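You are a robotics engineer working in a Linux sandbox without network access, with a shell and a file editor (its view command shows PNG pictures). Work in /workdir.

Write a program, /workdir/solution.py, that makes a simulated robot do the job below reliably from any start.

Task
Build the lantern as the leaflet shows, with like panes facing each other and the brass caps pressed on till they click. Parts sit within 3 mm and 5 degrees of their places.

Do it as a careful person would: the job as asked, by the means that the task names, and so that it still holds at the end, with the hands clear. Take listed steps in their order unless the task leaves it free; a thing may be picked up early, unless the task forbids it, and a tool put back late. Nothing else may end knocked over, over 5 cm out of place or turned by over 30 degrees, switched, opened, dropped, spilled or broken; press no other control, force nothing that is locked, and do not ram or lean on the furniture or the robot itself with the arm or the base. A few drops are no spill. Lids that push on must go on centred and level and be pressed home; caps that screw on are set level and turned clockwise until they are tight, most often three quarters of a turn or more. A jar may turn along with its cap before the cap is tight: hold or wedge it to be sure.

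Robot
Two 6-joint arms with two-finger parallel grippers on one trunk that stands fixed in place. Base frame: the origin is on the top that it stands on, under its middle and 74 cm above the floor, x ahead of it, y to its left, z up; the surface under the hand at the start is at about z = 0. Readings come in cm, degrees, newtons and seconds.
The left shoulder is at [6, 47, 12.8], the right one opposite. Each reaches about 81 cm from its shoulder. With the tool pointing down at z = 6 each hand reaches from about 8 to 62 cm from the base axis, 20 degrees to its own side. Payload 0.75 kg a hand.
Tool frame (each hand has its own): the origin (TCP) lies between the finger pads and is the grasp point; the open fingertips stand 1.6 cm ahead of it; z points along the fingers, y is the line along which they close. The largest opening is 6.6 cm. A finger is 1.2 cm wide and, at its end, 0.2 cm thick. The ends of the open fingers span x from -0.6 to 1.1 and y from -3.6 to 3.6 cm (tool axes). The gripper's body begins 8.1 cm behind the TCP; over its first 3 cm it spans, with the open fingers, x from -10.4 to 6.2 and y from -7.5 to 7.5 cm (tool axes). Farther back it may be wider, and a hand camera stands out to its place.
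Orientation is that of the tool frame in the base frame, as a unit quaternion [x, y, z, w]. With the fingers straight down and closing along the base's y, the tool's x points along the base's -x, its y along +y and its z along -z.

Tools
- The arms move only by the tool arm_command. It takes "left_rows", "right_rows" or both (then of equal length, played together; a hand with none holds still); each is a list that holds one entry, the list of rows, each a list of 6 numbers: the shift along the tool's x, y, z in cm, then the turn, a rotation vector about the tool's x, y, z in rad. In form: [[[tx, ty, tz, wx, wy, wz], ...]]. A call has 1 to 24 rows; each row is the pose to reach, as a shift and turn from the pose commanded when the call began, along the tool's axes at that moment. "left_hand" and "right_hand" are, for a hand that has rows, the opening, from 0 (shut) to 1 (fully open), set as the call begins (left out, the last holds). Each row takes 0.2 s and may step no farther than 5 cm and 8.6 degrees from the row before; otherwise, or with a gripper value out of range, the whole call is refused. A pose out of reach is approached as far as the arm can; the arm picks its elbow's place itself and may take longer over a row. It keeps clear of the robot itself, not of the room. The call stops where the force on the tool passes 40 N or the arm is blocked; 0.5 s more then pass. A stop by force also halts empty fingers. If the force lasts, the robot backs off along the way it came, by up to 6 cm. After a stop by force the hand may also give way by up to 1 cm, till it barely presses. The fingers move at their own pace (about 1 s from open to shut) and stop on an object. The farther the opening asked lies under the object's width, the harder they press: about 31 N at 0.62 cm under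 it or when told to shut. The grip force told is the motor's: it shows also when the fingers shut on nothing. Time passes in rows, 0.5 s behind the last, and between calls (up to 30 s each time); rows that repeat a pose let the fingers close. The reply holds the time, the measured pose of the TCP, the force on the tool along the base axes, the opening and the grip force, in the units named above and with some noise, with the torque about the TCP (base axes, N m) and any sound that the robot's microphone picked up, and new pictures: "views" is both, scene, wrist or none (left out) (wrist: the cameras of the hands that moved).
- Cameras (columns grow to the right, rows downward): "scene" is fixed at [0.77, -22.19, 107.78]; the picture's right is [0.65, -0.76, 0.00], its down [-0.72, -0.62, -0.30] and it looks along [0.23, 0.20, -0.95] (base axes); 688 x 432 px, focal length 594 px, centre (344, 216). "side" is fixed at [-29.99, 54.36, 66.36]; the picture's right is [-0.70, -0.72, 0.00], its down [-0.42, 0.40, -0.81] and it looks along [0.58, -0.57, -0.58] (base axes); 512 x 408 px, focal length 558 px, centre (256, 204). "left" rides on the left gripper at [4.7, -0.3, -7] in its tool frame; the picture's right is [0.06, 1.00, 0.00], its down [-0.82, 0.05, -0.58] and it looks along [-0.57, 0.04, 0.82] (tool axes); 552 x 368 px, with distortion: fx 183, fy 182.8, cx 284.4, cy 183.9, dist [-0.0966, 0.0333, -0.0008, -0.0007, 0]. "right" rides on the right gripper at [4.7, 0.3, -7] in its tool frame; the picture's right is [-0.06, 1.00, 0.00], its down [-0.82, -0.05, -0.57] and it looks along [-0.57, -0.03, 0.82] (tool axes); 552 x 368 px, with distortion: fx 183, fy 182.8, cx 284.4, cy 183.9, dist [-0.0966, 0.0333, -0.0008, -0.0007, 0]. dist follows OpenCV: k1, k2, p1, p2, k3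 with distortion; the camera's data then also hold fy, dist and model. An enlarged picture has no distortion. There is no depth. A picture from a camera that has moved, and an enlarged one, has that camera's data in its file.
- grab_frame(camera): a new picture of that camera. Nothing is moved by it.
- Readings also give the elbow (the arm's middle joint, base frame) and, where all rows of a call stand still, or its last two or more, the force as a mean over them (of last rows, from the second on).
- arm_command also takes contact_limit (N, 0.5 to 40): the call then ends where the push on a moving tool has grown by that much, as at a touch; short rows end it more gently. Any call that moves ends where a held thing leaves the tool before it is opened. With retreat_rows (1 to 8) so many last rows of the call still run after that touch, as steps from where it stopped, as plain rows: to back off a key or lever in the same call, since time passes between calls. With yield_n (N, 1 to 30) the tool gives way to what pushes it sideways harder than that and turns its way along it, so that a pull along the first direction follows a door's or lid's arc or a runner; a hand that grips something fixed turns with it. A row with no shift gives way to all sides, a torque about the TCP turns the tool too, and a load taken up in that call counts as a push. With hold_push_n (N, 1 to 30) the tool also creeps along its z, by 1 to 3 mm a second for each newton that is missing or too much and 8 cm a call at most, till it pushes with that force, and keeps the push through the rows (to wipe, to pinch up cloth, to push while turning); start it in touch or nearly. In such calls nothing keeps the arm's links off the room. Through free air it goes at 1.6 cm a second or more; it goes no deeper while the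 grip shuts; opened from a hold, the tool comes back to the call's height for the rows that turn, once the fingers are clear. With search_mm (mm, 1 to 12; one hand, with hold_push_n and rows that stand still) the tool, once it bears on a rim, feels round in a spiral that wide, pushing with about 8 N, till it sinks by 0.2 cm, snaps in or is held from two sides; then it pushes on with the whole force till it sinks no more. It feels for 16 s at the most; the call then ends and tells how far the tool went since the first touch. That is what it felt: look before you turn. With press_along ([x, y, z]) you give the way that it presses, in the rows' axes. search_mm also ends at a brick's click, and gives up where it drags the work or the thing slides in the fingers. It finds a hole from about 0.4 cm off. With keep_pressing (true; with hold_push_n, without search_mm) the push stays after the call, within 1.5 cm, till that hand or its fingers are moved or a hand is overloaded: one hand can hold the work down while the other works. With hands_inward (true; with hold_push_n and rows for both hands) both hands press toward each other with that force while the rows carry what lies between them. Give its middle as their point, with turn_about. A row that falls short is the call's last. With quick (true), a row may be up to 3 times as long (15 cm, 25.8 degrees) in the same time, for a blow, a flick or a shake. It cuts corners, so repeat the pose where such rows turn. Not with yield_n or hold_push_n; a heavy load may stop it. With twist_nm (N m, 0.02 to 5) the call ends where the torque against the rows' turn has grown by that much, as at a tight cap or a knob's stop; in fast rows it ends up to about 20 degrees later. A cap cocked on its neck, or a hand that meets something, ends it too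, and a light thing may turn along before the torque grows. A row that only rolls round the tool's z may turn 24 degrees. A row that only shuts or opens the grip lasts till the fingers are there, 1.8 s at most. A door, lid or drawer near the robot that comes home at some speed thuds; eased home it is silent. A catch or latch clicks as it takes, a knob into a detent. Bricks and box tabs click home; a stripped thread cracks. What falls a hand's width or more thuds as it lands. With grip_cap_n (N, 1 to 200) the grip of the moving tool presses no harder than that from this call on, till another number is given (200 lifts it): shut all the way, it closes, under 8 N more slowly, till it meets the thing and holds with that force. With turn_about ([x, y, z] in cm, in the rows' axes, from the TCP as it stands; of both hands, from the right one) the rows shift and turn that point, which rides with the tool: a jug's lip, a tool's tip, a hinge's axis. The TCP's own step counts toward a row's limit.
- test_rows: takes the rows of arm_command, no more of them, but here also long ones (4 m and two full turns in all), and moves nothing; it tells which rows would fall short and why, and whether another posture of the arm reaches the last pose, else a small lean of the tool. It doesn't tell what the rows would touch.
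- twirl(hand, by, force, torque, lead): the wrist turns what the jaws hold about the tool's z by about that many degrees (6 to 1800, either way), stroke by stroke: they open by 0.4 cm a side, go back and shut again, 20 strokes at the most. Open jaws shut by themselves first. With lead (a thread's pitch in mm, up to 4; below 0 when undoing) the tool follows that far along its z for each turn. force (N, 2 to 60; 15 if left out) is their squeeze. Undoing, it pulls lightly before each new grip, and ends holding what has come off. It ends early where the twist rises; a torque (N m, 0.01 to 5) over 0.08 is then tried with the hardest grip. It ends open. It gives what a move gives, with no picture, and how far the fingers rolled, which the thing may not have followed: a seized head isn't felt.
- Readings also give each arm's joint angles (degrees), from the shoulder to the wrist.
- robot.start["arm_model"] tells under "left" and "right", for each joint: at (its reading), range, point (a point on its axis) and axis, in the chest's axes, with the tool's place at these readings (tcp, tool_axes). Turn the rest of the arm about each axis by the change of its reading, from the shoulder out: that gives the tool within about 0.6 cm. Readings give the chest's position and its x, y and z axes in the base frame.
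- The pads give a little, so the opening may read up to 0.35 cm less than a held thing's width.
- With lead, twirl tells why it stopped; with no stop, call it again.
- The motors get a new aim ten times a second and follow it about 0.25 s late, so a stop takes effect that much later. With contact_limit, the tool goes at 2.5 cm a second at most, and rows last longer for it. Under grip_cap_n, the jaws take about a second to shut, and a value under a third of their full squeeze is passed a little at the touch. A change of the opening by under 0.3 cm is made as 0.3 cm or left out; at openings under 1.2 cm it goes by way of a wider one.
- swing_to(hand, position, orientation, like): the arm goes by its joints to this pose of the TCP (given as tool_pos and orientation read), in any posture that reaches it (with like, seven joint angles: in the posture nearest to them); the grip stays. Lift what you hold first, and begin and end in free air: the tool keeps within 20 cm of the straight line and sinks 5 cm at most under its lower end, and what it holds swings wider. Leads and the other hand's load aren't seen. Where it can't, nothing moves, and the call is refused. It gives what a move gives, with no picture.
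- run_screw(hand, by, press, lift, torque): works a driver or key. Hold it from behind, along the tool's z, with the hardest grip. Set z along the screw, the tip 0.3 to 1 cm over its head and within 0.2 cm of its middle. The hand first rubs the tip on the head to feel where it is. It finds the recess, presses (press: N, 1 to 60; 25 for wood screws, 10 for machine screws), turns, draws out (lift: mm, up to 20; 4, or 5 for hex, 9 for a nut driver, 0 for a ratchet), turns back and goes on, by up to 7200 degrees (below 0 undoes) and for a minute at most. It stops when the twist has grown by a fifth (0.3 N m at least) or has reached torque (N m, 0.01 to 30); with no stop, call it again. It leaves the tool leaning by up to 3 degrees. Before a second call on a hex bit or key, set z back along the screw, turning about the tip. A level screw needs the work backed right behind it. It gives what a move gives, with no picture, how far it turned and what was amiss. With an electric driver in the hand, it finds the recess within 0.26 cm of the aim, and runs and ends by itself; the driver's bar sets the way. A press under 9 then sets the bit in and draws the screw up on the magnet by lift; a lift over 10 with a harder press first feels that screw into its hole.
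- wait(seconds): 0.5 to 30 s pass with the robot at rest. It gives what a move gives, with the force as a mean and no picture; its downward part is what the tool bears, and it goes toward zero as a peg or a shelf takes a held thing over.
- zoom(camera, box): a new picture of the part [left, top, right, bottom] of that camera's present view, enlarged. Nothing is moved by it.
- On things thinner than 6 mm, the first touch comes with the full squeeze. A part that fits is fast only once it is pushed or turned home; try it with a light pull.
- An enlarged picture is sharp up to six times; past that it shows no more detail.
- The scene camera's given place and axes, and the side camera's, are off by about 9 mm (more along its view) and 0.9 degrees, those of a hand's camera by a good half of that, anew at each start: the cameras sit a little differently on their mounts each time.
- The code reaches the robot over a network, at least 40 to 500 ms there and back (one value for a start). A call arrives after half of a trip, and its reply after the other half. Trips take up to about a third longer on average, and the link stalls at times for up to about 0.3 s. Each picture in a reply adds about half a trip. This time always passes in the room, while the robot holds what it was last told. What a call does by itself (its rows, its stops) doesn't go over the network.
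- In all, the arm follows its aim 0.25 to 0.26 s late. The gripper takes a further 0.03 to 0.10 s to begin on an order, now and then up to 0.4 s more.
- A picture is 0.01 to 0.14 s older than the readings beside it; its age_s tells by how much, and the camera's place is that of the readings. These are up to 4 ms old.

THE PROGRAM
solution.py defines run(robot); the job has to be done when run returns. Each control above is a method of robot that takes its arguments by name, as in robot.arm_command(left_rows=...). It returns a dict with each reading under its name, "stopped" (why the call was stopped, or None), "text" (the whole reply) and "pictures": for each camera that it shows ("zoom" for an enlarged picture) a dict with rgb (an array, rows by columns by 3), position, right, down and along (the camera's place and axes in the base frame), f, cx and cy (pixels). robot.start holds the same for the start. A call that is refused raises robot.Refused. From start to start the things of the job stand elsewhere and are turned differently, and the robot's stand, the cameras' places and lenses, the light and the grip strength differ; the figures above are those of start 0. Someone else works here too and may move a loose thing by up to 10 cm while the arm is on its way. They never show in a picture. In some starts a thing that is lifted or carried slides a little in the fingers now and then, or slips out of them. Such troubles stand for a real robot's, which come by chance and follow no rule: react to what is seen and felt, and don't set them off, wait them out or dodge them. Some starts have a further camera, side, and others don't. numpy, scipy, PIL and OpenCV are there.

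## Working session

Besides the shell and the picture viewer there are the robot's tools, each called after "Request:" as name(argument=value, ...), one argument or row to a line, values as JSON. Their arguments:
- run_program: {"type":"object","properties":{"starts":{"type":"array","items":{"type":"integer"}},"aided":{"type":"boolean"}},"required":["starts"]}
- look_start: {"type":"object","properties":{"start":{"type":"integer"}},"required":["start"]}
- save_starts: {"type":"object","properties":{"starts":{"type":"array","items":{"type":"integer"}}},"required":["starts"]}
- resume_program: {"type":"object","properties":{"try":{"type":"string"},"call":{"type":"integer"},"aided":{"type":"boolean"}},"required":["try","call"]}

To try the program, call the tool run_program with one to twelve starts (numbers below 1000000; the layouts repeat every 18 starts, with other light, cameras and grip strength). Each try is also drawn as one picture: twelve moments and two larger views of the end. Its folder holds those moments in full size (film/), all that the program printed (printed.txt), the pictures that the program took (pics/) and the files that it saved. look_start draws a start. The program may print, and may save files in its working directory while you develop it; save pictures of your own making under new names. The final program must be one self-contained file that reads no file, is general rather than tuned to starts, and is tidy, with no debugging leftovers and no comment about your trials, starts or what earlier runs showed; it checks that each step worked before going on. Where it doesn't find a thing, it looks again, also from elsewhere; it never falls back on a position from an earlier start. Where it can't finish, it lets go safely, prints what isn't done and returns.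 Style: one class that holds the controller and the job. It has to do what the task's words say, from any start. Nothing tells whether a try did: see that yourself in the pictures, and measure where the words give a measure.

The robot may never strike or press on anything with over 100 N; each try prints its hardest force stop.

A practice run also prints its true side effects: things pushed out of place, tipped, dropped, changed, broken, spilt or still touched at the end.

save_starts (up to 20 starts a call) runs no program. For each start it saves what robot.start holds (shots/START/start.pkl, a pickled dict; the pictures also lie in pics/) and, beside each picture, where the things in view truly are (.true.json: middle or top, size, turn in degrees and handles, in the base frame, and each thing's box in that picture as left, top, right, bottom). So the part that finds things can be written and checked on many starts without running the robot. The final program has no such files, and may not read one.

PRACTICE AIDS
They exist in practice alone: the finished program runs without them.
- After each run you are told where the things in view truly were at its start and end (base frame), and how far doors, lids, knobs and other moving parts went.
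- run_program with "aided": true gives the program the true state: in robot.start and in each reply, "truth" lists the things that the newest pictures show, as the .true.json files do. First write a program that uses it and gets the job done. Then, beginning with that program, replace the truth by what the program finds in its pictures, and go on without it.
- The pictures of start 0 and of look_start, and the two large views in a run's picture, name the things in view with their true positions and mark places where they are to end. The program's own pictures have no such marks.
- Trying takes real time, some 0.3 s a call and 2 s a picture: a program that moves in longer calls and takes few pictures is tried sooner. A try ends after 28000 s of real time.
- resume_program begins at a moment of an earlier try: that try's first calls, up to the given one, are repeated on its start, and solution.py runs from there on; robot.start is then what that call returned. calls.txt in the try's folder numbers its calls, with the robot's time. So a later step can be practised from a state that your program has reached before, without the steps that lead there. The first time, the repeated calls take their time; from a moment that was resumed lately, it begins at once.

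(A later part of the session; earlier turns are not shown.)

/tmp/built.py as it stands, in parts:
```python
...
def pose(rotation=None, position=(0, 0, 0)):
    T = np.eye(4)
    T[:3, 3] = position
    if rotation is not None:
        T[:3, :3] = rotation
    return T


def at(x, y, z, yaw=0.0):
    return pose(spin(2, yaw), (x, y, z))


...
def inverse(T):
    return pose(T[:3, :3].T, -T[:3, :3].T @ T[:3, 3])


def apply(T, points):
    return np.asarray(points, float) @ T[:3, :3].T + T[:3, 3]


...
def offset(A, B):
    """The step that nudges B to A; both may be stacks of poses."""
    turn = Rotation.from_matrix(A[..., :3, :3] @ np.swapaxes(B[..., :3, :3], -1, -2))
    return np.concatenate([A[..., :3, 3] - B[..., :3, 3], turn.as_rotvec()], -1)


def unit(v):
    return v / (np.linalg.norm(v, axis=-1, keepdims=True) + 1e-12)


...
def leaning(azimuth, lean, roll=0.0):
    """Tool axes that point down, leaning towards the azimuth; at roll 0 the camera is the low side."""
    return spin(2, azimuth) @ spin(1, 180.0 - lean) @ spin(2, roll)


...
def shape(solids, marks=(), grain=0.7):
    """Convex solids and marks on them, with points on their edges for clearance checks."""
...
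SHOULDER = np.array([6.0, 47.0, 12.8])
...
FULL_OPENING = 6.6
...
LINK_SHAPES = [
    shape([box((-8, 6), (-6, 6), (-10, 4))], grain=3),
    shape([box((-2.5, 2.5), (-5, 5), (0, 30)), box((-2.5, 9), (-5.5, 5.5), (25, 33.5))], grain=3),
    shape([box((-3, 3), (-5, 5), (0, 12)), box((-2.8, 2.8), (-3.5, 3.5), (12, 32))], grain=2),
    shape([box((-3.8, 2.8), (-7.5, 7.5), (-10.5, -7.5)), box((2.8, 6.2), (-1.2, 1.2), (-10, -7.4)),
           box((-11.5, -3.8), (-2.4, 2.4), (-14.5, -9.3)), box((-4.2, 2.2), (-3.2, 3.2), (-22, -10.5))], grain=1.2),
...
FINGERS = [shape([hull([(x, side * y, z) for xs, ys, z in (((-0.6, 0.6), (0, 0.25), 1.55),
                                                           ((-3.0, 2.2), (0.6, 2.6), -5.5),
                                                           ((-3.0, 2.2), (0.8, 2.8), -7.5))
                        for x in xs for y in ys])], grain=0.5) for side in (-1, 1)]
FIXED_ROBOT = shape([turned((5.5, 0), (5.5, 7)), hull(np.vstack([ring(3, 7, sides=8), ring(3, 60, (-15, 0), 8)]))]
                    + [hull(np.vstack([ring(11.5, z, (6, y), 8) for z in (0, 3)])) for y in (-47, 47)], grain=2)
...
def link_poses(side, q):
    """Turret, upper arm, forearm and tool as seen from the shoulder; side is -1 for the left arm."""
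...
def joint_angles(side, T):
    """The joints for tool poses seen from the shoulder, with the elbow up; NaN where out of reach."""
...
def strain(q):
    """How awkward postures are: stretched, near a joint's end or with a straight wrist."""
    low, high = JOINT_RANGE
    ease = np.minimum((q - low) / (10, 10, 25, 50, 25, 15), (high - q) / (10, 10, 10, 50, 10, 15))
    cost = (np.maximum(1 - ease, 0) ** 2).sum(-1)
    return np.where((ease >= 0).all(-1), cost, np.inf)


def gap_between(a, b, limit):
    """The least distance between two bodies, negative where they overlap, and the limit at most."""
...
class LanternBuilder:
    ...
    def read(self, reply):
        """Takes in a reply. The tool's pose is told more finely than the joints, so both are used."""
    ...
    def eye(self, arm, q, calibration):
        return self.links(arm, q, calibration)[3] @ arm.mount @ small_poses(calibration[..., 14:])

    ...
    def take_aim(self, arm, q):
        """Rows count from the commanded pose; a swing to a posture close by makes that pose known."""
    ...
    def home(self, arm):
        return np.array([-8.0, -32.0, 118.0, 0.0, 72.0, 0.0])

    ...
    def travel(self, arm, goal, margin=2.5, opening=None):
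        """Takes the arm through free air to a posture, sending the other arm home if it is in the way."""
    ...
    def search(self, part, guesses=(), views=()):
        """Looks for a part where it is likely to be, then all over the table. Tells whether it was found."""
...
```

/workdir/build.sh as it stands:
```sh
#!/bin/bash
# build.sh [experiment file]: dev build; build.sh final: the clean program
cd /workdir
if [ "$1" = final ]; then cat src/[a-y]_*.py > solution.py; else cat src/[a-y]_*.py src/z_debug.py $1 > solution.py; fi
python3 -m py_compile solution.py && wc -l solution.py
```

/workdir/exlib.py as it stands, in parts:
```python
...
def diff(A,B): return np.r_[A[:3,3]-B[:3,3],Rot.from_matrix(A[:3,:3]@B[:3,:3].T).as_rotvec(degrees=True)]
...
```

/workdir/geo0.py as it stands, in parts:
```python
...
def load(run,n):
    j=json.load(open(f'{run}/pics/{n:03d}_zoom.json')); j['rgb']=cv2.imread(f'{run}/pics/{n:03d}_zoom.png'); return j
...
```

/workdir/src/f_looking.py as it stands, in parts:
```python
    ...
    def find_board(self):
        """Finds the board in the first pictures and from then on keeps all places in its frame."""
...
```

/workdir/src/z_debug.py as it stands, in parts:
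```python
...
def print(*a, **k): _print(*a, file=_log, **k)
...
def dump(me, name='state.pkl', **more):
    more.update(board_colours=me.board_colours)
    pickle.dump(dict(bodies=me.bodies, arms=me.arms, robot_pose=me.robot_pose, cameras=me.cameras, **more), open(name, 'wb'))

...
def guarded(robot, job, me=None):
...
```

```bash
cd /workdir; cat > ev.sh <<'E'
#!/bin/bash
# unusual events of runs
for d in "$@"; do echo "== $d"; grep -E '^(FIT|REARR|Not|Trace)|!!|<(take|put|sits|search|fit)>.*False|Error' $d/log.txt | grep -v -E "None \['heard: snap'\]" | sed -E 's/np.float64//; s/array//g; s/ +/ /g; s/cpu [0-9.]+ //' | awk '/^FIT/{last=$2; next} /!!/{print "  ["last"]" substr($0,1,95); next} {print "  ["last"]" substr($0,1,60)}'; done
E
chmod +x ev.sh; ./ev.sh runs/018_*
```

```text
== runs/018_start110
  [post]REARRANGE post [ 8.5 36. 3.2] [ 8.5 36. 3.2] [0. 0. 1.] left
== runs/018_start114
  [candle] <take> t=148..167 -> False
  [candle]REARRANGE cap [11.03 3.05 1.45] [ -2. -14. 1.4] [0. 0. 1.] r
  [post]REARRANGE post [ 8.5 36. 3.2] [ 8.5 36. 3.2] [0. 0. 1.] left
  [cap] !! t=1111 stopped in row 2 (right hand): the force on the tool passed its limit at 40 N (the r
  [cap] !! t=1132 stopped in row 2 (right hand): the force on the tool passed its limit at 40 N (the r
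== runs/018_start115
  [] !! t=144 None ["right hand out of reach, approached as far as the arm can: row 16 (row 16: the
  [candle] !! t=186 None ["right hand out of reach, approached as far as the arm can: row 11 (row 11: the
  [candle] !! t=188 None ["right hand out of reach, approached as far as the arm can: row 2 (row 2: the a
  [candle] !! t=189 None ["right hand out of reach, approached as far as the arm can: row 2 (row 2: the a
  [post]REARRANGE post [ 8.5 36. 3.2] [ 8.5 36. 3.2] [0. 0. 1.] left
== runs/018_start116
  [] !! t=110 None ["right hand out of reach, approached as far as the arm can: row 17 (row 17: the
  [] !! t=112 None ["right hand out of reach, approached as far as the arm can: row 1 (row 1: the a
  [] !! t=148 None ["right hand out of reach, approached as far as the arm can: row 18 (row 18: the
  [] !! t=149 None ["right hand out of reach, approached as far as the arm can: row 1 (row 1: the a
  [] !! t=152 None ["right hand out of reach, approached as far as the arm can: row 4 (row 4: the a
  [] !! t=206 None ["right hand out of reach, approached as far as the arm can: row 17 (row 17: the
  [] !! t=208 None ["right hand out of reach, approached as far as the arm can: row 1 (row 1: the a
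  [] !! t=210 None ["right hand out of reach, approached as far as the arm can: row 3 (row 3: the a
  [post]REARRANGE post [ 8.5 36. 3.2] [ 8.5 36. 3.2] [0. 0. 1.] left
  [cap] <take> t=947..963 -> False
== runs/018_start117
  [lid] !! t=973 stopped in row 12 (right hand): the held thing left the tool; the commanded pose is n
  [lid] <put> t=964..973 -> False
== runs/018_start119
  [cap] !! t=890 stopped in row 6 (right hand): the held thing left the tool; the commanded pose is no
  [cap] <take> t=876..894 -> False
  [cap] !! t=975 stopped in row 3 (left hand): the force on the tool passed its limit at 40 N (the rea
== runs/018_start120
  [cap] !! t=1070 stopped in row 3 (left hand): the force on the tool passed its limit at 40 N (the re
== runs/018_start121
  [post]REARRANGE post [ 8.5 36. 3.2] [ 8.5 36. 3.2] [0. 0. 1.] left
== runs/018_start122
  [post]REARRANGE post [ 8.5 36. 3.2] [ 8.5 36. 3.2] [0. 0. 1.] left
  [cap] !! t=1012 stopped in row 3 (left hand): the force on the tool passed its limit at 40 N (the re
== runs/018_start123
  [cap] !! t=889 None ["right hand out of reach, approached as far as the arm can: row 2 (row 2: the a
  [cap] <take> t=873..892 -> False
  [cap] !! t=923 None ["right hand out of reach, approached as far as the arm can: row 3 (row 3: the a
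  [cap] <take> t=901..926 -> False
== runs/018_start124
  [post]REARRANGE post [ 8.5 36. 3.2] [ 8.5 36. 3.2] [0. 0. 1.] left
  [cap] !! t=1023 stopped in row 3 (left hand): the force on the tool passed its limit at 40 N (the re
== runs/018_start125
  [candle]REARRANGE candle [16.57 24.87 1.92] [ 0. 16. 3.4] [-1. 0. 0.
  [candle]REARRANGE cap [13.92 3.21 1.45] [ -2. -14. 1.4] [0. 0. 1.] r
  [candle]REARRANGE cap [11.23 -3.9 1.48] [-10. -14. 1.4] [0. 0. 1.] r
  [post]REARRANGE post [ 8.5 36. 3.2] [ 8.5 36. 3.2] [0. 0. 1.] left
  [cap] <take> t=1038..1050 -> False
  [cap] !! t=1237 stopped in row 1 (right hand): the force on the tool passed its limit at 40 N (the r
  [cap] <take> t=1222..1242 -> False
```

```bash
cd /workdir && grep -h 'out of reach' runs/018_*/log.txt | sed -E 's/.*\(row [0-9]+: //' | cut -c1-110; for s in 114 119 120 122 124 125; do echo == $s; grep -B5 -A2 'passed its limit' runs/018_start$s/log.txt | grep -E 'press|!!' | sed -E 's/stopped in row.*limit at 40 N/STOP/' | cut -c1-250 | sed -E "s/\(the readings are.*\]/../"; done; grep -m1 'passed its limit' runs/018_start120/log.txt
```

```text
the arm would meet the robot's body; short by 0.5 cm and 0.0 degrees)"]
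the arm would meet the robot's body; short by 0.7 cm and 8.0 degrees)"]
the arm would meet the robot's body; short by 0.3 cm and 4.0 degrees)"]
the arm would meet the robot's body; short by 0.5 cm and 7.0 degrees)"]
the arm would meet the robot's body; short by 0.5 cm and 2.0 degrees)"]
the arm would meet the robot's body; short by 0.5 cm and 2.0 degrees)"]
the arm would meet the robot's body; short by 1.7 cm and 8.0 degrees)"]
the arm would meet the robot's body; short by 0.5 cm and 1.0 degrees)"]
the arm would meet the robot's body; short by 0.5 cm and 4.0 degrees)"]
the arm would meet the robot's body; short by 0.6 cm and 2.0 degrees)"]
the arm would meet the robot's body; short by 0.5 cm and 2.0 degrees)"]
the arm would meet the robot's body; short by 0.6 cm and 4.0 degrees)"]
the arm would meet the robot's body; short by 0.4 cm and 0.0 degrees)"]
the arm would meet the robot's body; short by 0.3 cm and 0.0 degrees)"]
== 114
   press 6 [-0.07  0.01 -0.25] [11.1 16.2  6.5]
   press 12 [-0.2  -0.26 -0.38] [-6.5 -9.7  4.4]
   press 18 [-0.18 -0.22 -0.42] [ 4.1  6.8 21.3]
   press 24 [-0.2  -0.25 -0.45] [ 1.2  0.9 25.1]
  !! t=1111 STOP ..
  <press> t=1094..1114 cpu 1.3 -> None
   press 6 [-0.02  0.02 -0.25] [11.5 16.1  7.2]
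   press 12 [-0.15 -0.08 -0.39] [-2.1 -4.   8.7]
   press 18 [-0.17 -0.1  -0.44] [ 0.   1.8 18.2]
   press 24 [-0.18 -0.17 -0.45] [ 1.7  3.4 26. ]
  !! t=1132 STOP ..
  <press> t=1114..1135 cpu 0.9 -> None
== 119
   press 6 [-0.02  0.08 -0.31] [ 12.  -16.    7.6]
   press 12 [-0.06  0.17 -0.46] [ 7.6 -9.  18.7]
   press 18 [-0.1   0.25 -0.46] [ 1.6 -0.8 19.4]
   press 24 [-0.09  0.31 -0.5 ] [ 10.9 -12.6  34.7]
  !! t=975 STOP ..
  <press> t=949..978 cpu 2.1 -> None
== 120
   press 6 [ 0.02 -0.06 -0.35] [  4.9 -10.5   6.8]
   press 12 [-0.04 -0.02 -0.37] [ 0.7 -0.9 12.3]
   press 18 [-0.08  0.05 -0.5 ] [ 3.5 -6.9 24.4]
   press 24 [-0.11  0.14 -0.5 ] [  5.2 -10.8  32.9]
  !! t=1070 STOP ..
  <press> t=1046..1074 cpu 2.3 -> None
== 122
   press 6 [-0.03 -0.11 -0.11] [ 17.4 -16.3   7.2]
   press 12 [-0.07 -0.05 -0.25] [12.5 -9.9 21.1]
   press 18 [-0.11  0.02 -0.28] [ 9.8 -8.6 25.4]
  !! t=1012 STOP ..
  !! t=1015 None ['heard: snap']
  <press> t=990..1016 cpu 1.5 -> None
== 124
   press 6 [-0.01  0.03 -0.24] [ 15.2 -13.9   6. ]
   press 12 [-0.03  0.06 -0.31] [ 2.5 -1.5 11.4]
   press 18 [-0.06  0.15 -0.4 ] [-0.4  1.7 17.5]
  !! t=1023 STOP ..
  <press> t=1002..1027 cpu 2.0 -> None
== 125
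  !! t=1237 STOP ..
  !! t=1070 stopped in row 3 (left hand): the force on the tool passed its limit at 40 N (the readings are from after the stop); the commanded pose is now the measured one ['heard: snap', 'stopped in row 3 (left hand): the force on the tool passed its limit at 40 N (the readings are from after the stop); the commanded pose is now the measured one']
```

```bash
cd /workdir && sh() { grep -A$3 -B$4 -m1 "$2" runs/018_start$1/log.txt | grep -v -E '<post_hand|<settle' | sed -E 's/cpu [0-9.]+ //; s/([0-9]\.[0-9]{3})[0-9]+/\1/g; s/np.float64//; s/array//g; s/ +/ /g'| cut -c1-170; echo; }; sh 117 'left the tool' 22 3; sh 119 'left the tool' 16 8; sh 125 '<take> t=1222' 14 12
```

```text
 shut 2.06
 <take> t=952..964 -> True
 !! t=973 stopped in row 12 (right hand): the held thing left the tool; the commanded pose is now the measured one ['heard: thud', 'stopped in row 12 (right hand): the he
 <travel> t=964..973 -> False
 <put> t=964..973 -> False
 [124] t=977 scene 0.73/158 d0.10 right 0.63/210 d0.05 | 
 likeliest lid 1 score 0.04 tint 0.00 [ -3.52 -35.74 3.59] [-0.03 0.08 1. ] ['scene', 'right']
 likeliest lid 1 score 0.04 tint 0.00 [ -3.36 -35.75 3.62] [-0.1 0.08 0.99] ['scene', 'right']
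 <examine> t=973..977 -> False
 <travel> t=977..980 -> True
 <travel> t=980..984 -> True
 [127] t=984 scene 0.72/996 d0.82 | 
 [128] t=984 scene 0.66/1150 d0.77 | 
 [129] t=984 scene 0.65/1039 d0.70 | 
 [130] t=984 side 0.69/554 d0.42 | 
 [131] t=984 side 0.72/833 d0.40 | 
 [132] t=984 side 0.75/908 d0.45 | 
 [133] t=991 scene 0.60/524 d0.32 right 0.59/740 d0.11 | 
 likeliest lid 13 score 0.84 tint 0.88 [ 5.13 -26.74 5.04] [-0.02 -0.01 1. ] ['scene', 'right']
 likeliest lid 1 score 0.84 tint 0.88 [ 5.13 -26.74 5.03] [-0.02 -0. 1. ] ['scene', 'right']
 <examine> t=984..991 -> True
 <search> t=973..991 -> True
FIT lid [ 5.16 -26.73 2.93] ('right', (0.08), ([-0., -0., -1.]), ([ 0.49, 0.87, -0. ]))

FIT cap [ 2.83 -10.12 1.57] ('right', (1.62), ([ 0.02, 0.47, -0.88]), ([0.04, 0.88, 0.47]))
 <travel> t=876..883 -> True
 [115] t=883 right 0.59/470 d0.14 | cap 0.59/31 [ 0.04 -0.01 -0.01 0.59 -0.07 -0.06]
 truth cap [ 2.8 -10.1 2.5] yaw -126.0 tilt 9 | est [ 2.85 -10.16 2.56] yaw 2.0 tilt 1.9
 inspect cap 0.59 0.96
 shut 1.68
 !! t=890 stopped in row 6 (right hand): the held thing left the tool; the commanded pose is now the measured one ['stopped in row 6 (right hand): the held thing left the
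 <take> t=876..894 -> False
 [116] t=898 scene 0.72/417 d0.78 right 0.60/530 d0.07 | 
 likeliest cap 1 score 0.98 tint 0.98 [ 2.76 -10.21 2.57] [-0.03 -0.08 1. ] ['scene', 'right']
 likeliest cap 1 score 0.99 tint 0.98 [ 2.76 -10.22 2.57] [-0.03 -0.11 0.99] ['scene', 'right']
 <examine> t=894..898 -> True
 <search> t=894..898 -> True
FIT cap [ 2.79 -10.11 1.58] ('right', (1.81), ([-0.22, 0.41, -0.88]), ([-0.42, 0.78, 0.47]))
 <travel> t=898..905 -> True
 [119] t=905 right 0.63/488 d0.06 | cap 0.65/25 [ 0.02 -0.01 -0.01 0.32 0.31 0.07]
 truth cap [ 2.8 -10.2 2.5] yaw -120.0 tilt 8 | est [ 2.79 -10.23 2.56] yaw 2.4 tilt 7.0
 inspect cap 0.65 0.96
 shut 1.68
 <take> t=898..912 -> True

 press 18 [ 0.01 0.03 -0.48] [-1.3 -3.7 18. ]
 <press> t=1201..1222 -> None
STATE 673 t=1222
FIT cap [-14.54 -19.99 0.94] ('right', (2.74), ([ 0.02, -0.72, -0.69]), ([ 0.02, -0.69, 0.72]))
 <travel> t=1222..1231 -> True
 [148] t=1231 right 0.54/397 d0.12 | cap 0.73/35 [-0.08 0.05 -0.03 0.02 0.38 -0.12]
 truth cap [-15.5 -20. 0.9] yaw -89.0 tilt 89 | est [-15.62 -19.93 0.91] yaw -90.7 tilt 90.5
 inspect cap 0.73 0.92
 !! t=1237 stopped in row 1 (right hand): the force on the tool passed its limit at 40 N (the readings are from after the stop); the commanded pose is now the measured on
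 shut 3.44
 <take> t=1222..1242 -> False
 [149] t=1245 side 0.83/70 d0.00 right 0.73/281 d0.14 | 
 likeliest cap 1 score 1.02 tint 0.92 [-15.57 -19.78 0.91] [-1. 0. -0.03] ['side', 'right']
 likeliest cap 1 score 1.02 tint 0.90 [-15.57 -19.78 0.91] [-1. 0. -0.03] ['side', 'right']
 <examine> t=1242..1245 -> True
 <search> t=1242..1245 -> True
FIT cap [-14.57 -19.78 0.95] ('right', (2.94), ([ 0.02, -0.8 , -0.6 ]), ([-0.01, 0.6 , -0.8 ]))
 <travel> t=1245..1255 -> True
 [152] t=1255 right 0.81/203 d0.03 | cap 0.69/36 [ 0.05 -0. -0.01 -0.01 -0.15 0.15]
 truth cap [-15.5 -19.8 0.9] yaw -90.0 tilt 89 | est [-15.52 -19.78 0.9 ] yaw -89.9 tilt 92.0
 inspect cap 0.69 0.92
 shut 1.7
```

```bash
cd /workdir && cat > x7.py <<'E'
def job(me):
    import re
    me.find_board(); out=[]
    rng=np.random.default_rng(1)
    for arm in me.arms:
        me.take_aim(arm, arm.q + (0,-4,0,0,0,0))
    for arm in me.arms:
        me.travel(arm, me.home(arm), 5.0, FULL_OPENING)
    arm=me.arms[1]; n=0
    P0=link_poses(arm.side,arm.aim)[3]
    while n<260:
        kind=n%2
        if kind==0: p=np.array([rng.uniform(-8,8),rng.uniform(-12,6),rng.uniform(2,40)])
        else:
            a=rng.uniform(-0.5,1.6); r=rng.uniform(6,14); p=np.array([6+r*np.cos(a),-47+r*np.sin(a),rng.uniform(1,14)])
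        R=leaning(rng.uniform(0,360),rng.uniform(0,55),rng.uniform(0,360))
        d=unit(np.array([1,rng.uniform(-1,1)+(0 if kind else -0.4),rng.uniform(0,.5)])) if kind==0 else unit(np.r_[np.cos(a),np.sin(a),rng.uniform(0,.5)])
        Ts=np.array([pose(R,p+d*s) for s in np.linspace(20,0,24)])
        q=joint_angles(arm.side,inverse(arm.shoulder)@Ts)
        ok=np.isfinite(strain(q))
        if not ok[:14].all() or strain(q[0])>1 or abs(np.diff(q[:14],axis=0)).max()>15: continue
        k=24 if ok.all() else int(np.argmin(ok))
        rows=offset(inverse(P0)@inverse(arm.shoulder)@Ts[:k],np.eye(4))
        try: r=me.robot.test_rows(right_rows=[rows.tolist()])
        except me.robot.Refused as e: print('ref',e); continue
        n+=1; out.append((kind,q[:k],r['text']))
        if n<6: print(r['text'])
    pickle.dump(out,open('probe.pkl','wb'))
def run(robot): guarded(robot, job)
E
./build.sh x7.py
```

```text
1952 solution.py
```

Request:
run_program(
  starts=[7],
  aided=true,
)

```text
start 7: the program ran to its end; ended at 44 s after 264 calls; force stops 0; side effects: none; picture: runs/019_start7/film.png
truly, at the start (base frame, cm): battery candle middle [9.8, -0.8, 3.0], turned 45.0 degrees; grooved post middle [37.0, 28.0, 8.8], turned -90.0 degrees; grooved post middle [37.0, 21.5, 8.8], turned -90.0 degrees; grooved post middle [37.0, 15.0, 8.8], turned -90.0 degrees; grooved post middle [37.0, 8.5, 8.8], turned -90.0 degrees; orange resin pane middle [36.0, -24.5, 6.6], turned 0.0 degrees; teal resin pane middle [36.0, -30.7, 6.6], turned 0.0 degrees; orange resin pane middle [36.0, -36.9, 6.6], turned 0.0 degrees; teal resin pane middle [36.0, -43.1, 6.6], turned 0.0 degrees; lantern top frame middle [23.0, 20.0, 3.0], turned -90.0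 degrees; lantern lid middle [38.9, -49.7, 3.0], turned 168.0 degrees; brass cap middle [39.1, -20.9, 2.4], turned 59.0 degrees; brass cap middle [17.6, -33.6, 2.4], turned 125.0 degrees; brass cap middle [9.7, -30.3, 1.0], turned 112.0 degrees; brass cap middle [11.2, -35.4, 1.0], turned 148.0 degrees; lantern base middle [28.5, -8.0, 2.9], turned -90.0 degrees
truly, at the end (base frame, cm): battery candle middle [9.8, -0.8, 3.0], turned 45.0 degrees; grooved post middle [37.0, 28.0, 8.8], turned -90.0 degrees; grooved post middle [37.0, 21.5, 8.8], turned -90.0 degrees; grooved post middle [37.0, 15.0, 8.8], turned -90.0 degrees; grooved post middle [37.0, 8.5, 8.8], turned -90.0 degrees; orange resin pane middle [36.0, -24.5, 6.6], turned 0.0 degrees; teal resin pane middle [36.0, -30.7, 6.6], turned 0.0 degrees; orange resin pane middle [36.0, -36.9, 6.6], turned 0.0 degrees; teal resin pane middle [36.0, -43.1, 6.6], turned 0.0 degrees; lantern top frame middle [23.0, 20.0, 3.0], turned -90.0 degrees; lantern lid middle [38.9, -49.7, 3.0], turned 168.0 degrees; brass cap middle [39.1, -20.9, 2.4], turned 59.0 degrees; brass cap middle [17.6, -33.6, 2.4], turned 125.0 degrees; brass cap middle [9.7, -30.3, 1.0], turned 112.0 degrees; brass cap middle [11.2, -35.4, 1.0], turned 148.0 degrees; teal pen blank middle [60.5, 54.0, 1.0], turned 90.0 degrees
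[] snaps 0 cpu 2
```

```bash
cd /workdir && tail -12 runs/019_start7/log.txt | cut -c1-900
```

```text
  <travel> t=3..8 cpu 0.1 -> True
  <travel> t=8..12 cpu 0.1 -> True
every row is in reach
right hand would fall short: row 22, 23, 24 (row 22: the arm would meet the robot's body; short by 0.4 cm and 0.0 degrees; no clear posture reaches the last pose from here)
right hand would fall short: row 19, 20, 21, 22, 23, 24 (row 19: the arm would meet the robot's body; short by 0.7 cm and 0.0 degrees; no clear posture reaches the last pose from here)
right hand would fall short: row 21, 22, 23, 24 (row 21: the arm would meet the robot's body; short by 0.4 cm and 0.0 degrees; no clear posture reaches the last pose from here)
every row is in reach
STATE 264 t=12
```

```bash
cd /workdir && cat > t14.py <<'E'
exec(open('mock.py').read())
import re
out=pickle.load(open('runs/019_start7/probe.pkl','rb'))
S=pose(None,SHOULDER*(1,-1,1))
def parts(q,w=6.6):
    L=[S@T for T in link_poses(1,q)]
    return [Record(shape=s,T=T) for s,T in zip(LINK_SHAPES,L)]+[Record(shape=s,T=L[3]@at(0,side*w/2,0)) for s,side in zip(FINGERS,(-1,1))]
sol=[Record(shape=shape([s],grain=1),T=np.eye(4)) for s in FIXED_ROBOT.solids]
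def gaps(q):
    p=parts(q)
    return [min(gap_between(a,b,15) for a in A) for A,b in ((p[3:4],sol[0]),(p[3:4],sol[1]),(p[4:],sol[0]),(p[4:],sol[1]),(p[2:3],sol[1]),(p[3:],sol[2]),(p[3:4],p[0]),(p[4:],p[0]),(p[3:],p[1]))]
fail=[];ok=[]
for kind,q,t in out:
    m=re.search(r'\(row (\d+): ([^;]*)',t)
    if m and 'body' in m[2]:
        k=int(m[1])-1; fail.append([kind,*gaps(q[k]),q[k][2]]); 
        if k>0: ok.append([kind,*gaps(q[k-1]),q[k-1][2]])
    elif not m: ok.append([kind,*gaps(q[-1]),q[-1][2]])
fail,ok=np.array(fail),np.array(ok)
names='hand-foot hand-pole fing-foot fing-pole fore-pole plate hand-turret fing-turret upper'.split()
for kind in (0,1):
    F=fail[fail[:,0]==kind][:,1:-1]; O=ok[ok[:,0]==kind][:,1:-1]
    print('kind',kind,len(F),len(O))
    for j,n in enumerate(names):
        f=F[F.argmin(1)==j,j]; o=O[O.argmin(1)==j,j]
        if len(f): print('  ',n,len(f),'fail pct',np.percentile(f,[0,25,50,75,90,100]).round(1),'ok pct',np.percentile(o,[0,25,50]).round(1) if len(o) else '')
pickle.dump((fail,ok),open('v/probe.pkl','wb'))
E
python3 t14.py
```

```text
kind 0 56 109
   hand-pole 34 fail pct [-2.7 -2.3 -1.9 -1.5 -1.1 -0.8] ok pct [-2.7 -1.1 -0.5]
   fing-foot 12 fail pct [-1.5 -1.3 -1.1 -0.9 -0.7  0. ] ok pct [-1.3 -1.  -0.5]
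   fing-pole 7 fail pct [-1.6 -1.4 -1.1 -0.7 -0.4 -0.2] ok pct [-1.1 -0.3  1.4]
   fore-pole 3 fail pct [-2.7 -2.5 -2.4 -1.6 -1.2 -0.9] ok pct [-2.6 -2.4 -2.3]
kind 1 87 115
   plate 19 fail pct [0.3 1.  1.7 2.  2.6 3.6] ok pct [0.6 1.6 2.2]
   hand-turret 45 fail pct [-3.9 -0.9  0.1  1.4  1.7  2.9] ok pct [-3.6  0.   0.8]
   fing-turret 23 fail pct [-2.6 -1.7 -1.4 -0.1  2.2  3.2] ok pct [-2.8 -1.2 -0.5]
```

```bash
cd /workdir && cat >> t14.py <<'E'
S_=[];Y=[];Q=[]
for kind,q,t in out:
    if not kind: continue
    m=re.search(r'\(row (\d+): ([^;]*)',t)
    def pts(q): 
        P=np.vstack([apply(b.T,b.shape.points) for b in parts(q)[3:]])-(6,-47,0); return np.c_[np.hypot(P[:,0],P[:,1]),P[:,2]]
    if m and 'body' in m[2]:
        k=int(m[1])-1; S_.append(pts(q[k])); Y.append(1); Q.append(q[k])
        if k>1: S_.append(pts(q[k-2])); Y.append(0); Q.append(q[k-2])
    elif not m: S_.append(pts(q[-1])); Y.append(0); Q.append(q[-1])
Y=np.array(Y);Q=np.array(Q)
res=[]
for r in np.arange(6,16,1.):
  for h in np.arange(0,20,1.):
    d=np.array([np.hypot(np.maximum(P[:,0]-r,0),np.maximum(P[:,1]-h,0)).min() for P in S_])
    th=d[Y==1].max(); res.append(((d[Y==0]<=th).mean(),r,h,th))
print(np.array(sorted(res)[:8]))
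d=np.array([np.hypot(np.maximum(P[:,0]-9,0),np.maximum(P[:,1]-7,0)).min() for P in S_])
for i in np.argsort(-d*Y)[:14]: print(Q[i].round(),d[i].round(1),(S@link_poses(1,Q[i])[3])[:3,3]-(6,-47,0))
E
python3 t14.py | tail -22
```

```text
[[ 0.65  7.    8.    4.93]
 [ 0.66  6.    8.    5.76]
 [ 0.66  8.    8.    4.31]
 [ 0.66  8.    9.    3.76]
 [ 0.68  6.    7.    6.34]
 [ 0.69  7.    9.    4.76]
 [ 0.7   6.    9.    5.76]
 [ 0.7   9.   10.    2.76]]
[-25. -67. 161.  47.  94.  81.] 5.3 [ 8.31 12.31 14.64]
[ -22.  -42.  148.   20.   97. -149.] 4.5 [ 7.75  4.24 13.4 ]
[ -25.  -61.  155.   29.   94. -117.] 4.4 [ 7.75  7.07 13.37]
[ 36. -41. 156. -32.  89.  89.] 4.2 [10.35 -5.5  11.06]
[ 26. -56. 150.   1.  87. -31.] 4.0 [ 7.22  3.79 12.52]
[ -42.  -27.  155.   29.   91. -103.] 3.1 [ 9.86  4.2  10.21]
[ 20. -39. 162.  42.  66. -51.] 3.1 [ 5.24 14.95  7.57]
[ 54. -55. 163. -23.  44. -49.] 3.1 [14.37 10.73  9.06]
[-19.   0. 149.  35.  64. -96.] 3.0 [15.72  5.42  1.82]
[ 73. -47. 151. -14.  85.  98.] 3.0 [ 7.16  6.44 11.26]
[-42. -35. 159.  26.  53. 118.] 3.0 [15.41 -4.45  5.48]
[ 52. -34. 152.  -8.  58. -69.] 2.9 [11.88 11.28  7.19]
[ 54. -36. 147. -19.  95.   9.] 2.9 [ 9.1   1.79 12.71]
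[ -40.    5.  131.   14.   95. -130.] 2.8 [13.94 -5.23  8.31]
```

```bash
cd /workdir/src; ls -la; cat build.sh; wc -l [a-z]_*.py
```

```text
total 124
drwxr-xr-x 2 agent agent  4096 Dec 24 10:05 .
drwxr-xr-x 9 agent agent  4096 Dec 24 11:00 ..
-rw-r--r-- 1 agent agent  8023 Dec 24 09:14 a_geometry.py
-rw-r--r-- 1 agent agent  6304 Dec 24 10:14 b_kit.py
-rw-r--r-- 1 agent agent 12074 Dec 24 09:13 c_edges.py
-rw-r--r-- 1 agent agent  7087 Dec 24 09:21 d_arm.py
-rw-r--r-- 1 agent agent 12747 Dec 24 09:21 e_control.py
-rw-r--r-- 1 agent agent 11465 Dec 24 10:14 f_looking.py
-rw-r--r-- 1 agent agent  7948 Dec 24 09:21 g_finding.py
-rw-r--r-- 1 agent agent  6937 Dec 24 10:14 h_planning.py
-rw-r--r-- 1 agent agent 10486 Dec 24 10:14 i_handling.py
-rw-r--r-- 1 agent agent 11142 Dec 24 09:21 j_job.py
-rw-r--r-- 1 agent agent    52 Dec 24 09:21 y_run.py
-rw-r--r-- 1 agent agent  6799 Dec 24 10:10 z_debug.py
   202 a_geometry.py
   102 b_kit.py
   228 c_edges.py
   135 d_arm.py
   246 e_control.py
   210 f_looking.py
   137 g_finding.py
   118 h_planning.py
   199 i_handling.py
   214 j_job.py
     4 y_run.py
   128 z_debug.py
  1923 totalcat: build.sh: No such file or directory
```

```bash
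cd /workdir/src; cat a_geometry.py b_kit.py
```

```text
"""Builds the lantern of the leaflet with two arms.

All places are kept in the board's frame: its origin lies on the table under the middle of the mat,
x points away from the robot and z up. Lengths are in cm and joint angles in degrees. Cameras and
parts are located by fitting the edges of a model of the kit to the pictures.
"""
import itertools
from types import SimpleNamespace as Record

import cv2
import numpy as np
from scipy.spatial import ConvexHull
from scipy.spatial.transform import Rotation

HANDS = ("left", "right")
UP = np.array([0.0, 0.0, 1.0])


# ---------------------------------------------------------------- poses

def pose(rotation=None, position=(0, 0, 0)):
    T = np.eye(4)
    T[:3, 3] = position
    if rotation is not None:
        T[:3, :3] = rotation
    return T


def at(x, y, z, yaw=0.0):
    return pose(spin(2, yaw), (x, y, z))


def spin(axis, degrees):
    """Rotation matrices about the x, y or z axis (0, 1, 2), for one angle or an array of them."""
    angle = np.radians(degrees)
    i, j = (axis + 1) % 3, (axis + 2) % 3
    R = np.zeros(np.shape(angle) + (3, 3))
    R[..., axis, axis] = 1
    R[..., i, i] = R[..., j, j] = np.cos(angle)
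    R[..., j, i] = np.sin(angle)
    R[..., i, j] = -R[..., j, i]
    return R


def inverse(T):
    return pose(T[:3, :3].T, -T[:3, :3].T @ T[:3, 3])


def apply(T, points):
    return np.asarray(points, float) @ T[:3, :3].T + T[:3, 3]


def shifted(T, shift):
    return pose(T[:3, :3], T[:3, 3] + shift)


def nudged(T, step):
    """T after a shift and a turn (a rotation vector, about T's origin), both in the outer axes."""
    return pose(Rotation.from_rotvec(step[3:]).as_matrix() @ T[:3, :3], T[:3, 3] + step[:3])


def nudged_against(T, step):
    """Where a camera at T must be to see the world as if that had taken the step about the camera."""
    R = Rotation.from_rotvec(-step[3:]).as_matrix()
    return pose(R @ T[:3, :3], T[:3, 3] - R @ step[:3])


def offset(A, B):
    """The step that nudges B to A; both may be stacks of poses."""
    turn = Rotation.from_matrix(A[..., :3, :3] @ np.swapaxes(B[..., :3, :3], -1, -2))
    return np.concatenate([A[..., :3, 3] - B[..., :3, 3], turn.as_rotvec()], -1)


def unit(v):
    return v / (np.linalg.norm(v, axis=-1, keepdims=True) + 1e-12)


def angle_between(a, b):
    return float(np.degrees(np.arccos(np.clip(unit(a) @ unit(b), -1, 1))))


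def spread(shift, turn, axes=np.eye(3)):
    """Covariance of a pose from its standard deviations (cm, degrees) along the given axes."""
    deviations = np.r_[np.broadcast_to(shift, 3), np.radians(np.broadcast_to(turn, 3))]
    A = np.kron(np.eye(2), axes) * deviations
    return A @ A.T


def leaning(azimuth, lean, roll=0.0):
    """Tool axes that point down, leaning towards the azimuth; at roll 0 the camera is the low side."""
    return spin(2, azimuth) @ spin(1, 180.0 - lean) @ spin(2, roll)


def about(covariance, lever):
    """The covariance of a pose that shifts and turns about a point; its origin lies `lever` from there."""
    carry = np.eye(6)
    carry[:3, 3:] = np.cross(np.eye(3), lever).T
    return carry @ covariance @ carry.T


# ---------------------------------------------------------------- shapes

def hull(points):
    """A convex solid: its planes, and its edges as rows of both ends, both normals and sharpness."""
    points = np.asarray(points, float)
    h = ConvexHull(points)
    edges = []
    for i, neighbours in enumerate(h.neighbors):
        for k, j in enumerate(neighbours):
            n, m = h.equations[i, :3], h.equations[j, :3]
            if i < j and n @ m < 0.9999:
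                a, b = points[np.delete(h.simplices[i], k)]
                edges.append(np.r_[a, b, n, m, n @ m < 0.6])
    centre = (points.min(0) + points.max(0)) / 2
    return Record(planes=np.unique(h.equations.round(6), axis=0), edges=np.array(edges), centre=centre,
                  radius=np.linalg.norm(points - centre, axis=1).max())


def box(xs, ys, zs, bevel=0.0):
    corners = np.array(list(itertools.product(xs, ys, zs)), float)
    inward = np.sign(corners.mean(0) - corners) * bevel
    return hull(np.unique(np.vstack([corners + inward * (1 - keep) for keep in np.eye(3)]), axis=0))


def ring(radius, z, centre=(0, 0), sides=28):
    a = (np.arange(sides) + 0.5) * 2 * np.pi / sides
    radius = radius * 2 / (1 + np.cos(np.pi / sides))
    return np.c_[centre[0] + radius * np.cos(a), centre[1] + radius * np.sin(a), np.full(sides, z)]


def square(half, z, centre=(0, 0)):
    return np.array([[centre[0] + i * half, centre[1] + j * half, z] for i, j in CORNERS])


def turned(*profile, sides=28):
    """A convex solid of revolution about z from pairs of radius and height."""
    return hull(np.vstack([ring(r, z, sides=sides) for r, z in profile]))


def lines(points, normal=UP, closed=True):
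    """Edges that are drawn on a face, like the rim of a hole."""
    points = np.asarray(points, float)
    ends = zip(points, np.roll(points, -1, 0)) if closed else zip(points[:-1], points[1:])
    return np.array([np.r_[a, b, normal, normal, 1] for a, b in ends])


def along_edges(edges, counts):
    """Points spread evenly over the edges, and the index of the edge that each lies on."""
    index = np.repeat(np.arange(len(edges)), counts)
    share = (np.arange(len(index)) - np.repeat(np.cumsum(counts) - counts, counts) + 0.5) / counts[index]
    return edges[index, :3] + share[:, None] * (edges[index, 3:6] - edges[index, :3]), index


def shape(solids, marks=(), grain=0.7):
    """Convex solids and marks on them, with points on their edges for clearance checks."""
    edges = np.vstack([s.edges for s in solids])
    counts = np.ceil(np.linalg.norm(edges[:, 3:6] - edges[:, :3], axis=1) / grain).astype(int)
    points = np.vstack([edges[:, :3], along_edges(edges, counts)[0]])
    points = points[np.unique((points * 2 / grain).round(), axis=0, return_index=True)[1]]
    centre = (points.min(0) + points.max(0)) / 2
    return Record(solids=solids, edges=np.vstack([edges, *marks]), points=points, centre=centre,
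                  radius=np.linalg.norm(points - centre, axis=1).max())


def depth_outside(solid, points):
    """How far the points lie outside the solid; never more than their true distance."""
    return (points @ solid.planes[:, :3].T + solid.planes[:, 3]).max(-1)


def hidden(eye, points, bodies, grown=-0.03):
    """Which of the points lie behind or within one of the bodies, grown by so much, seen from the eye."""
    result = np.zeros(len(points), bool)
    for body in bodies:
        into = inverse(body.T)
        start, rays = apply(into, eye), (points - eye) @ into[:3, :3].T
        lengths = (rays * rays).sum(1)
        for solid in body.shape.solids:
            share = np.clip(rays @ (solid.centre - start) / lengths, 0, 1)
            miss = ((start + share[:, None] * rays - solid.centre) ** 2).sum(1)
            near = np.flatnonzero((miss < (solid.radius + grown) ** 2) & ~result)
            height = solid.planes[:, :3] @ start + solid.planes[:, 3] - grown
            if len(near) and height.max() > 0:
                rate = rays[near] @ solid.planes[:, :3].T + 1e-12
                crossing = -height / rate
                enter = np.where(rate < 0, crossing, 0).max(1)
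                result[near] = np.maximum(enter, 0) < np.minimum(np.where(rate > 0, crossing, 1).min(1), 1)
    return result


def floor_under(points, bodies):
    """The height of the highest surface of the bodies that is below each point or round it."""
    floor = np.zeros(len(points))
    for body in bodies:
        for solid in body.shape.solids:
            normals = solid.planes[:, :3] @ body.T[:3, :3].T
            rise = normals[:, 2] + 1e-9
            z = (normals @ body.T[:3, 3] - solid.planes[:, 3] - points[:, :2] @ normals[:, :2].T) / rise
            top, bottom = z[:, rise > 0].min(1), z[:, rise < 0].max(1)
            floor = np.where((bottom < top) & (bottom < points[:, 2]), np.maximum(floor, top), floor)
    return floor


# ---------------------------------------------------------------- the kit

CORNERS = ((-1, -1), (1, -1), (1, 1), (-1, 1))
BOARD_TOP, MAT_TOP = 1.4, 1.6
BASE_HEIGHT, SOCKET_DEPTH, RECESS_DEPTH, POST_PITCH = 2.6, 1.6, 1.6, 5.0
POST_HEIGHT, PIN_HEIGHT, PANE_HEIGHT, FRAME_HEIGHT, PLUG_HEIGHT = 10.5, 2.3, 10.4, 1.4, 0.8
POST_RACK = [at(8.5, y, 3.2) for y in (16.5, 23.0, 29.5, 36.0)]
PANE_RACK = [at(7.5, y, 1.4) for y in (-16.5, -22.7, -28.9, -35.1)]
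FRAME_REST = at(-5.5, 28.0, 2.3)
RACK_DEPTH = 1.6


def post_shape():
    """The origin lies in the post's shoulder; the grooves are in its +x and -y faces."""
    tenon = hull(np.vstack([square(0.71, 0), square(0.71, -1.42), square(0.53, -SOCKET_DEPTH)]))
    pin = turned((0.45, POST_HEIGHT), (0.45, POST_HEIGHT + 1.7), (0.18, POST_HEIGHT + PIN_HEIGHT), sides=16)
    grooves = []
    for R in (np.eye(3), spin(2, -90)):
        grooves += [lines([R @ (1.1, y, z) for z in (0, POST_HEIGHT)], R[:, 0], False) for y in (-0.35, 0.35)]
        notch = ((1.1, -0.35), (0.55, -0.35), (0.55, 0.35), (1.1, 0.35))
        grooves.append(lines([R @ (x, y, POST_HEIGHT) for x, y in notch], closed=False))
    return shape([box((-1.1, 1.1), (-1.1, 1.1), (0, POST_HEIGHT)), tenon, pin], grooves)


def corner_places(pitch=POST_PITCH):
    return [(i * pitch, j * pitch) for i, j in CORNERS]


SHAPES = {
    "board": shape([box((-14.5, 14.5), (-40, 40), (0, BOARD_TOP)),
                    box((-9.5, 9.5), (-9.5, 9.5), (BOARD_TOP, MAT_TOP)),
                    box((6.5, 10.5), (13.75, 38.75), (BOARD_TOP, 3.2)),
                    box((2.0, 13.0), (-37.5, -14.1), (BOARD_TOP, 3.0)),
                    box((-11.5, -10.5), (20, 36), (BOARD_TOP, 2.3)), box((-0.5, 0.5), (20, 36), (BOARD_TOP, 2.3))],
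                   [lines(square(0.765, 3.2, T[:2, 3])) for T in POST_RACK], grain=1.5),
    "base": shape([box((-7, 7), (-7, 7), (0, BASE_HEIGHT))],
                  [lines(square(0.765, BASE_HEIGHT, c)) for c in corner_places()]
                  + [lines(ring(2.09, BASE_HEIGHT))]),
    "post": post_shape(),
    "pane": shape([box((-4.35, 4.35), (-0.3, 0.3), (0, PANE_HEIGHT))]),
    "frame": shape([box((-6.8, 6.8), (-6.8, 6.8), (0, FRAME_HEIGHT))],
                   [lines(ring(0.55, FRAME_HEIGHT, c, 12)) for c in corner_places()]
                   + [lines(ring(3.05, FRAME_HEIGHT))]),
    "candle": shape([turned((2.0, 0), (2.0, 4.0)), turned((0.25, 4.0), (0.45, 4.7), (0.1, 5.9), sides=12)]),
    "cap": shape([turned((0.9, 0), (0.9, 1.25), (0.78, 1.6), (0.5, 1.87), (0.15, 2.0))], grain=0.4),
    "lid": shape([turned((2.7, 0), (2.9, 0.3), (2.9, PLUG_HEIGHT)), turned((3.7, PLUG_HEIGHT), (3.7, 1.4), (1.0, 2.0)),
                  turned((1.0, 2.0), (1.0, 4.0), (0.8, 4.2))]),
    "leaflet": shape([hull([(x, y, z) for x, z in ((0, 0), (14.5, 27), (25, 0)) for y in (-20.7, 20.7)])], grain=1.5),
}
LANTERN = shape([box((-7, 7), (-7, 7), (0, BASE_HEIGHT + POST_HEIGHT + FRAME_HEIGHT))])
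TABLE = shape([box((-90, 90), (-110, 110), (-5, 0))], grain=50)

# How each kind of part is held: the pads' points on it with the azimuths that the tool may lean
# towards (None: any), how far ahead of the TCP they touch, its width there, the opening on the way
# to it and from it, how far the fingers draw back, how far it sinks into its place, and its mass.
SQUARE = (0, 90, 180, 270)
HANDLING = {
    "candle": Record(pads=[((0, 0, 3.25), None)], ahead=0.5, width=4.0, wide=6.4, loose=5.2, back=5.0,
                     sink=RECESS_DEPTH, mass=0.04),
    "post": Record(pads=[((0, 0, 8.9), SQUARE)], ahead=0.4, width=2.2, wide=4.2, loose=3.6, back=6.5,
                   sink=SOCKET_DEPTH, mass=0.035),
    "pane": Record(pads=[((x, 0, 9.3), (0, 180)) for x in (0, -1.5, 1.5)], ahead=0.8, width=0.6, wide=2.8,
                   loose=1.8, back=5.0, sink=POST_HEIGHT, mass=0.06),
    "frame": Record(pads=[(spin(2, a) @ (4.925, 0, 0.7), (a - 90, a + 90)) for a in SQUARE], ahead=0.7, width=3.75,
                    wide=5.8, loose=4.8, back=4.5, sink=PIN_HEIGHT, mass=0.11),
    "cap": Record(pads=[((0, 0, 1.0), None)], ahead=1.0, width=1.8, wide=3.8, loose=3.0, back=3.5,
                  sink=PIN_HEIGHT - FRAME_HEIGHT, mass=0.03),
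    "lid": Record(pads=[((0, 0, 3.2), None)], ahead=0.8, width=2.0, wide=4.4, loose=3.4, back=4.0,
                  sink=PLUG_HEIGHT, mass=0.04),
    "dome": Record(pads=[((0, 0, 2.5), None)], ahead=1.6, wide=0.45, loose=0.45, back=2.5, sink=0),
}
ROUND = ("candle", "cap", "lid")
FLOORS = ("table", "board", "base", "frame")

# What gives each kind of part away: its tint, points that have it, and the tilts at which it comes to rest.
LOOKS = {
    "candle": Record(tint="white", points=np.vstack([ring(r, z, sides=8) for r in (0.8, 1.4) for z in (2.2, 3.6)]), tilts=(0, 90)),
    "post": Record(tint="brass", points=np.vstack([ring(0.2, POST_HEIGHT + z, sides=4) for z in (0.5, 1.0, 1.5)]), tilts=(90,)),
    "pane": Record(tint=None, points=np.array(list(itertools.product((-3, -1, 1, 3), (0,), (1.7, 4, 6.4, 8.7)))), tilts=(90,)),
    "frame": Record(tint=None, points=square(5, 0.7), tilts=(0,)),
    "cap": Record(tint="brass", points=np.vstack([ring(0.6, z, sides=8) for z in (0.3, 0.9, 1.4)]), tilts=(0, 90)),
    "lid": Record(tint="orange", points=np.vstack([ring(0.6, z, sides=8) for z in (2.8, 3.7)]), tilts=(0, 22)),
}


def new_part(kind, T=None):
    return Record(kind=kind, shape=SHAPES[kind], T=T, placed=False, lost=T is None, misses=[], haunts=[],
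                  tint=LOOKS[kind].tint if kind in LOOKS else None)


def shade_chart():
    """Points on the flat tops of the kit and on the table round it, and how bright they are."""
    x, y = [a.ravel() for a in np.meshgrid(np.arange(-19.2, 16.5, 1.9), np.arange(-44.65, 45, 1.9))]
    z, shade = np.zeros(len(x)), np.full(len(x), 0.6)
    for (x0, x1, y0, y1), top, value in (((-14.5, 14.5, -40, 40), BOARD_TOP, 1.0), ((-9.5, 9.5, -9.5, 9.5), MAT_TOP, 0.15),
                                         ((-7, 7, -7, 7), 4.2, 0.35), ((6.5, 10.5, 13.75, 38.75), 3.2, 0.2),
                                         ((2, 13, -37.5, -14.1), 3.0, 0.2), ((-12.3, 1.3, 21.2, 34.8), 3.7, 1.0)):
        within = (x > x0) & (x < x1) & (y > y0) & (y < y1)
        z[within], shade[within] = top, value
    return np.c_[x, y, z], shade.astype(np.float32)
```

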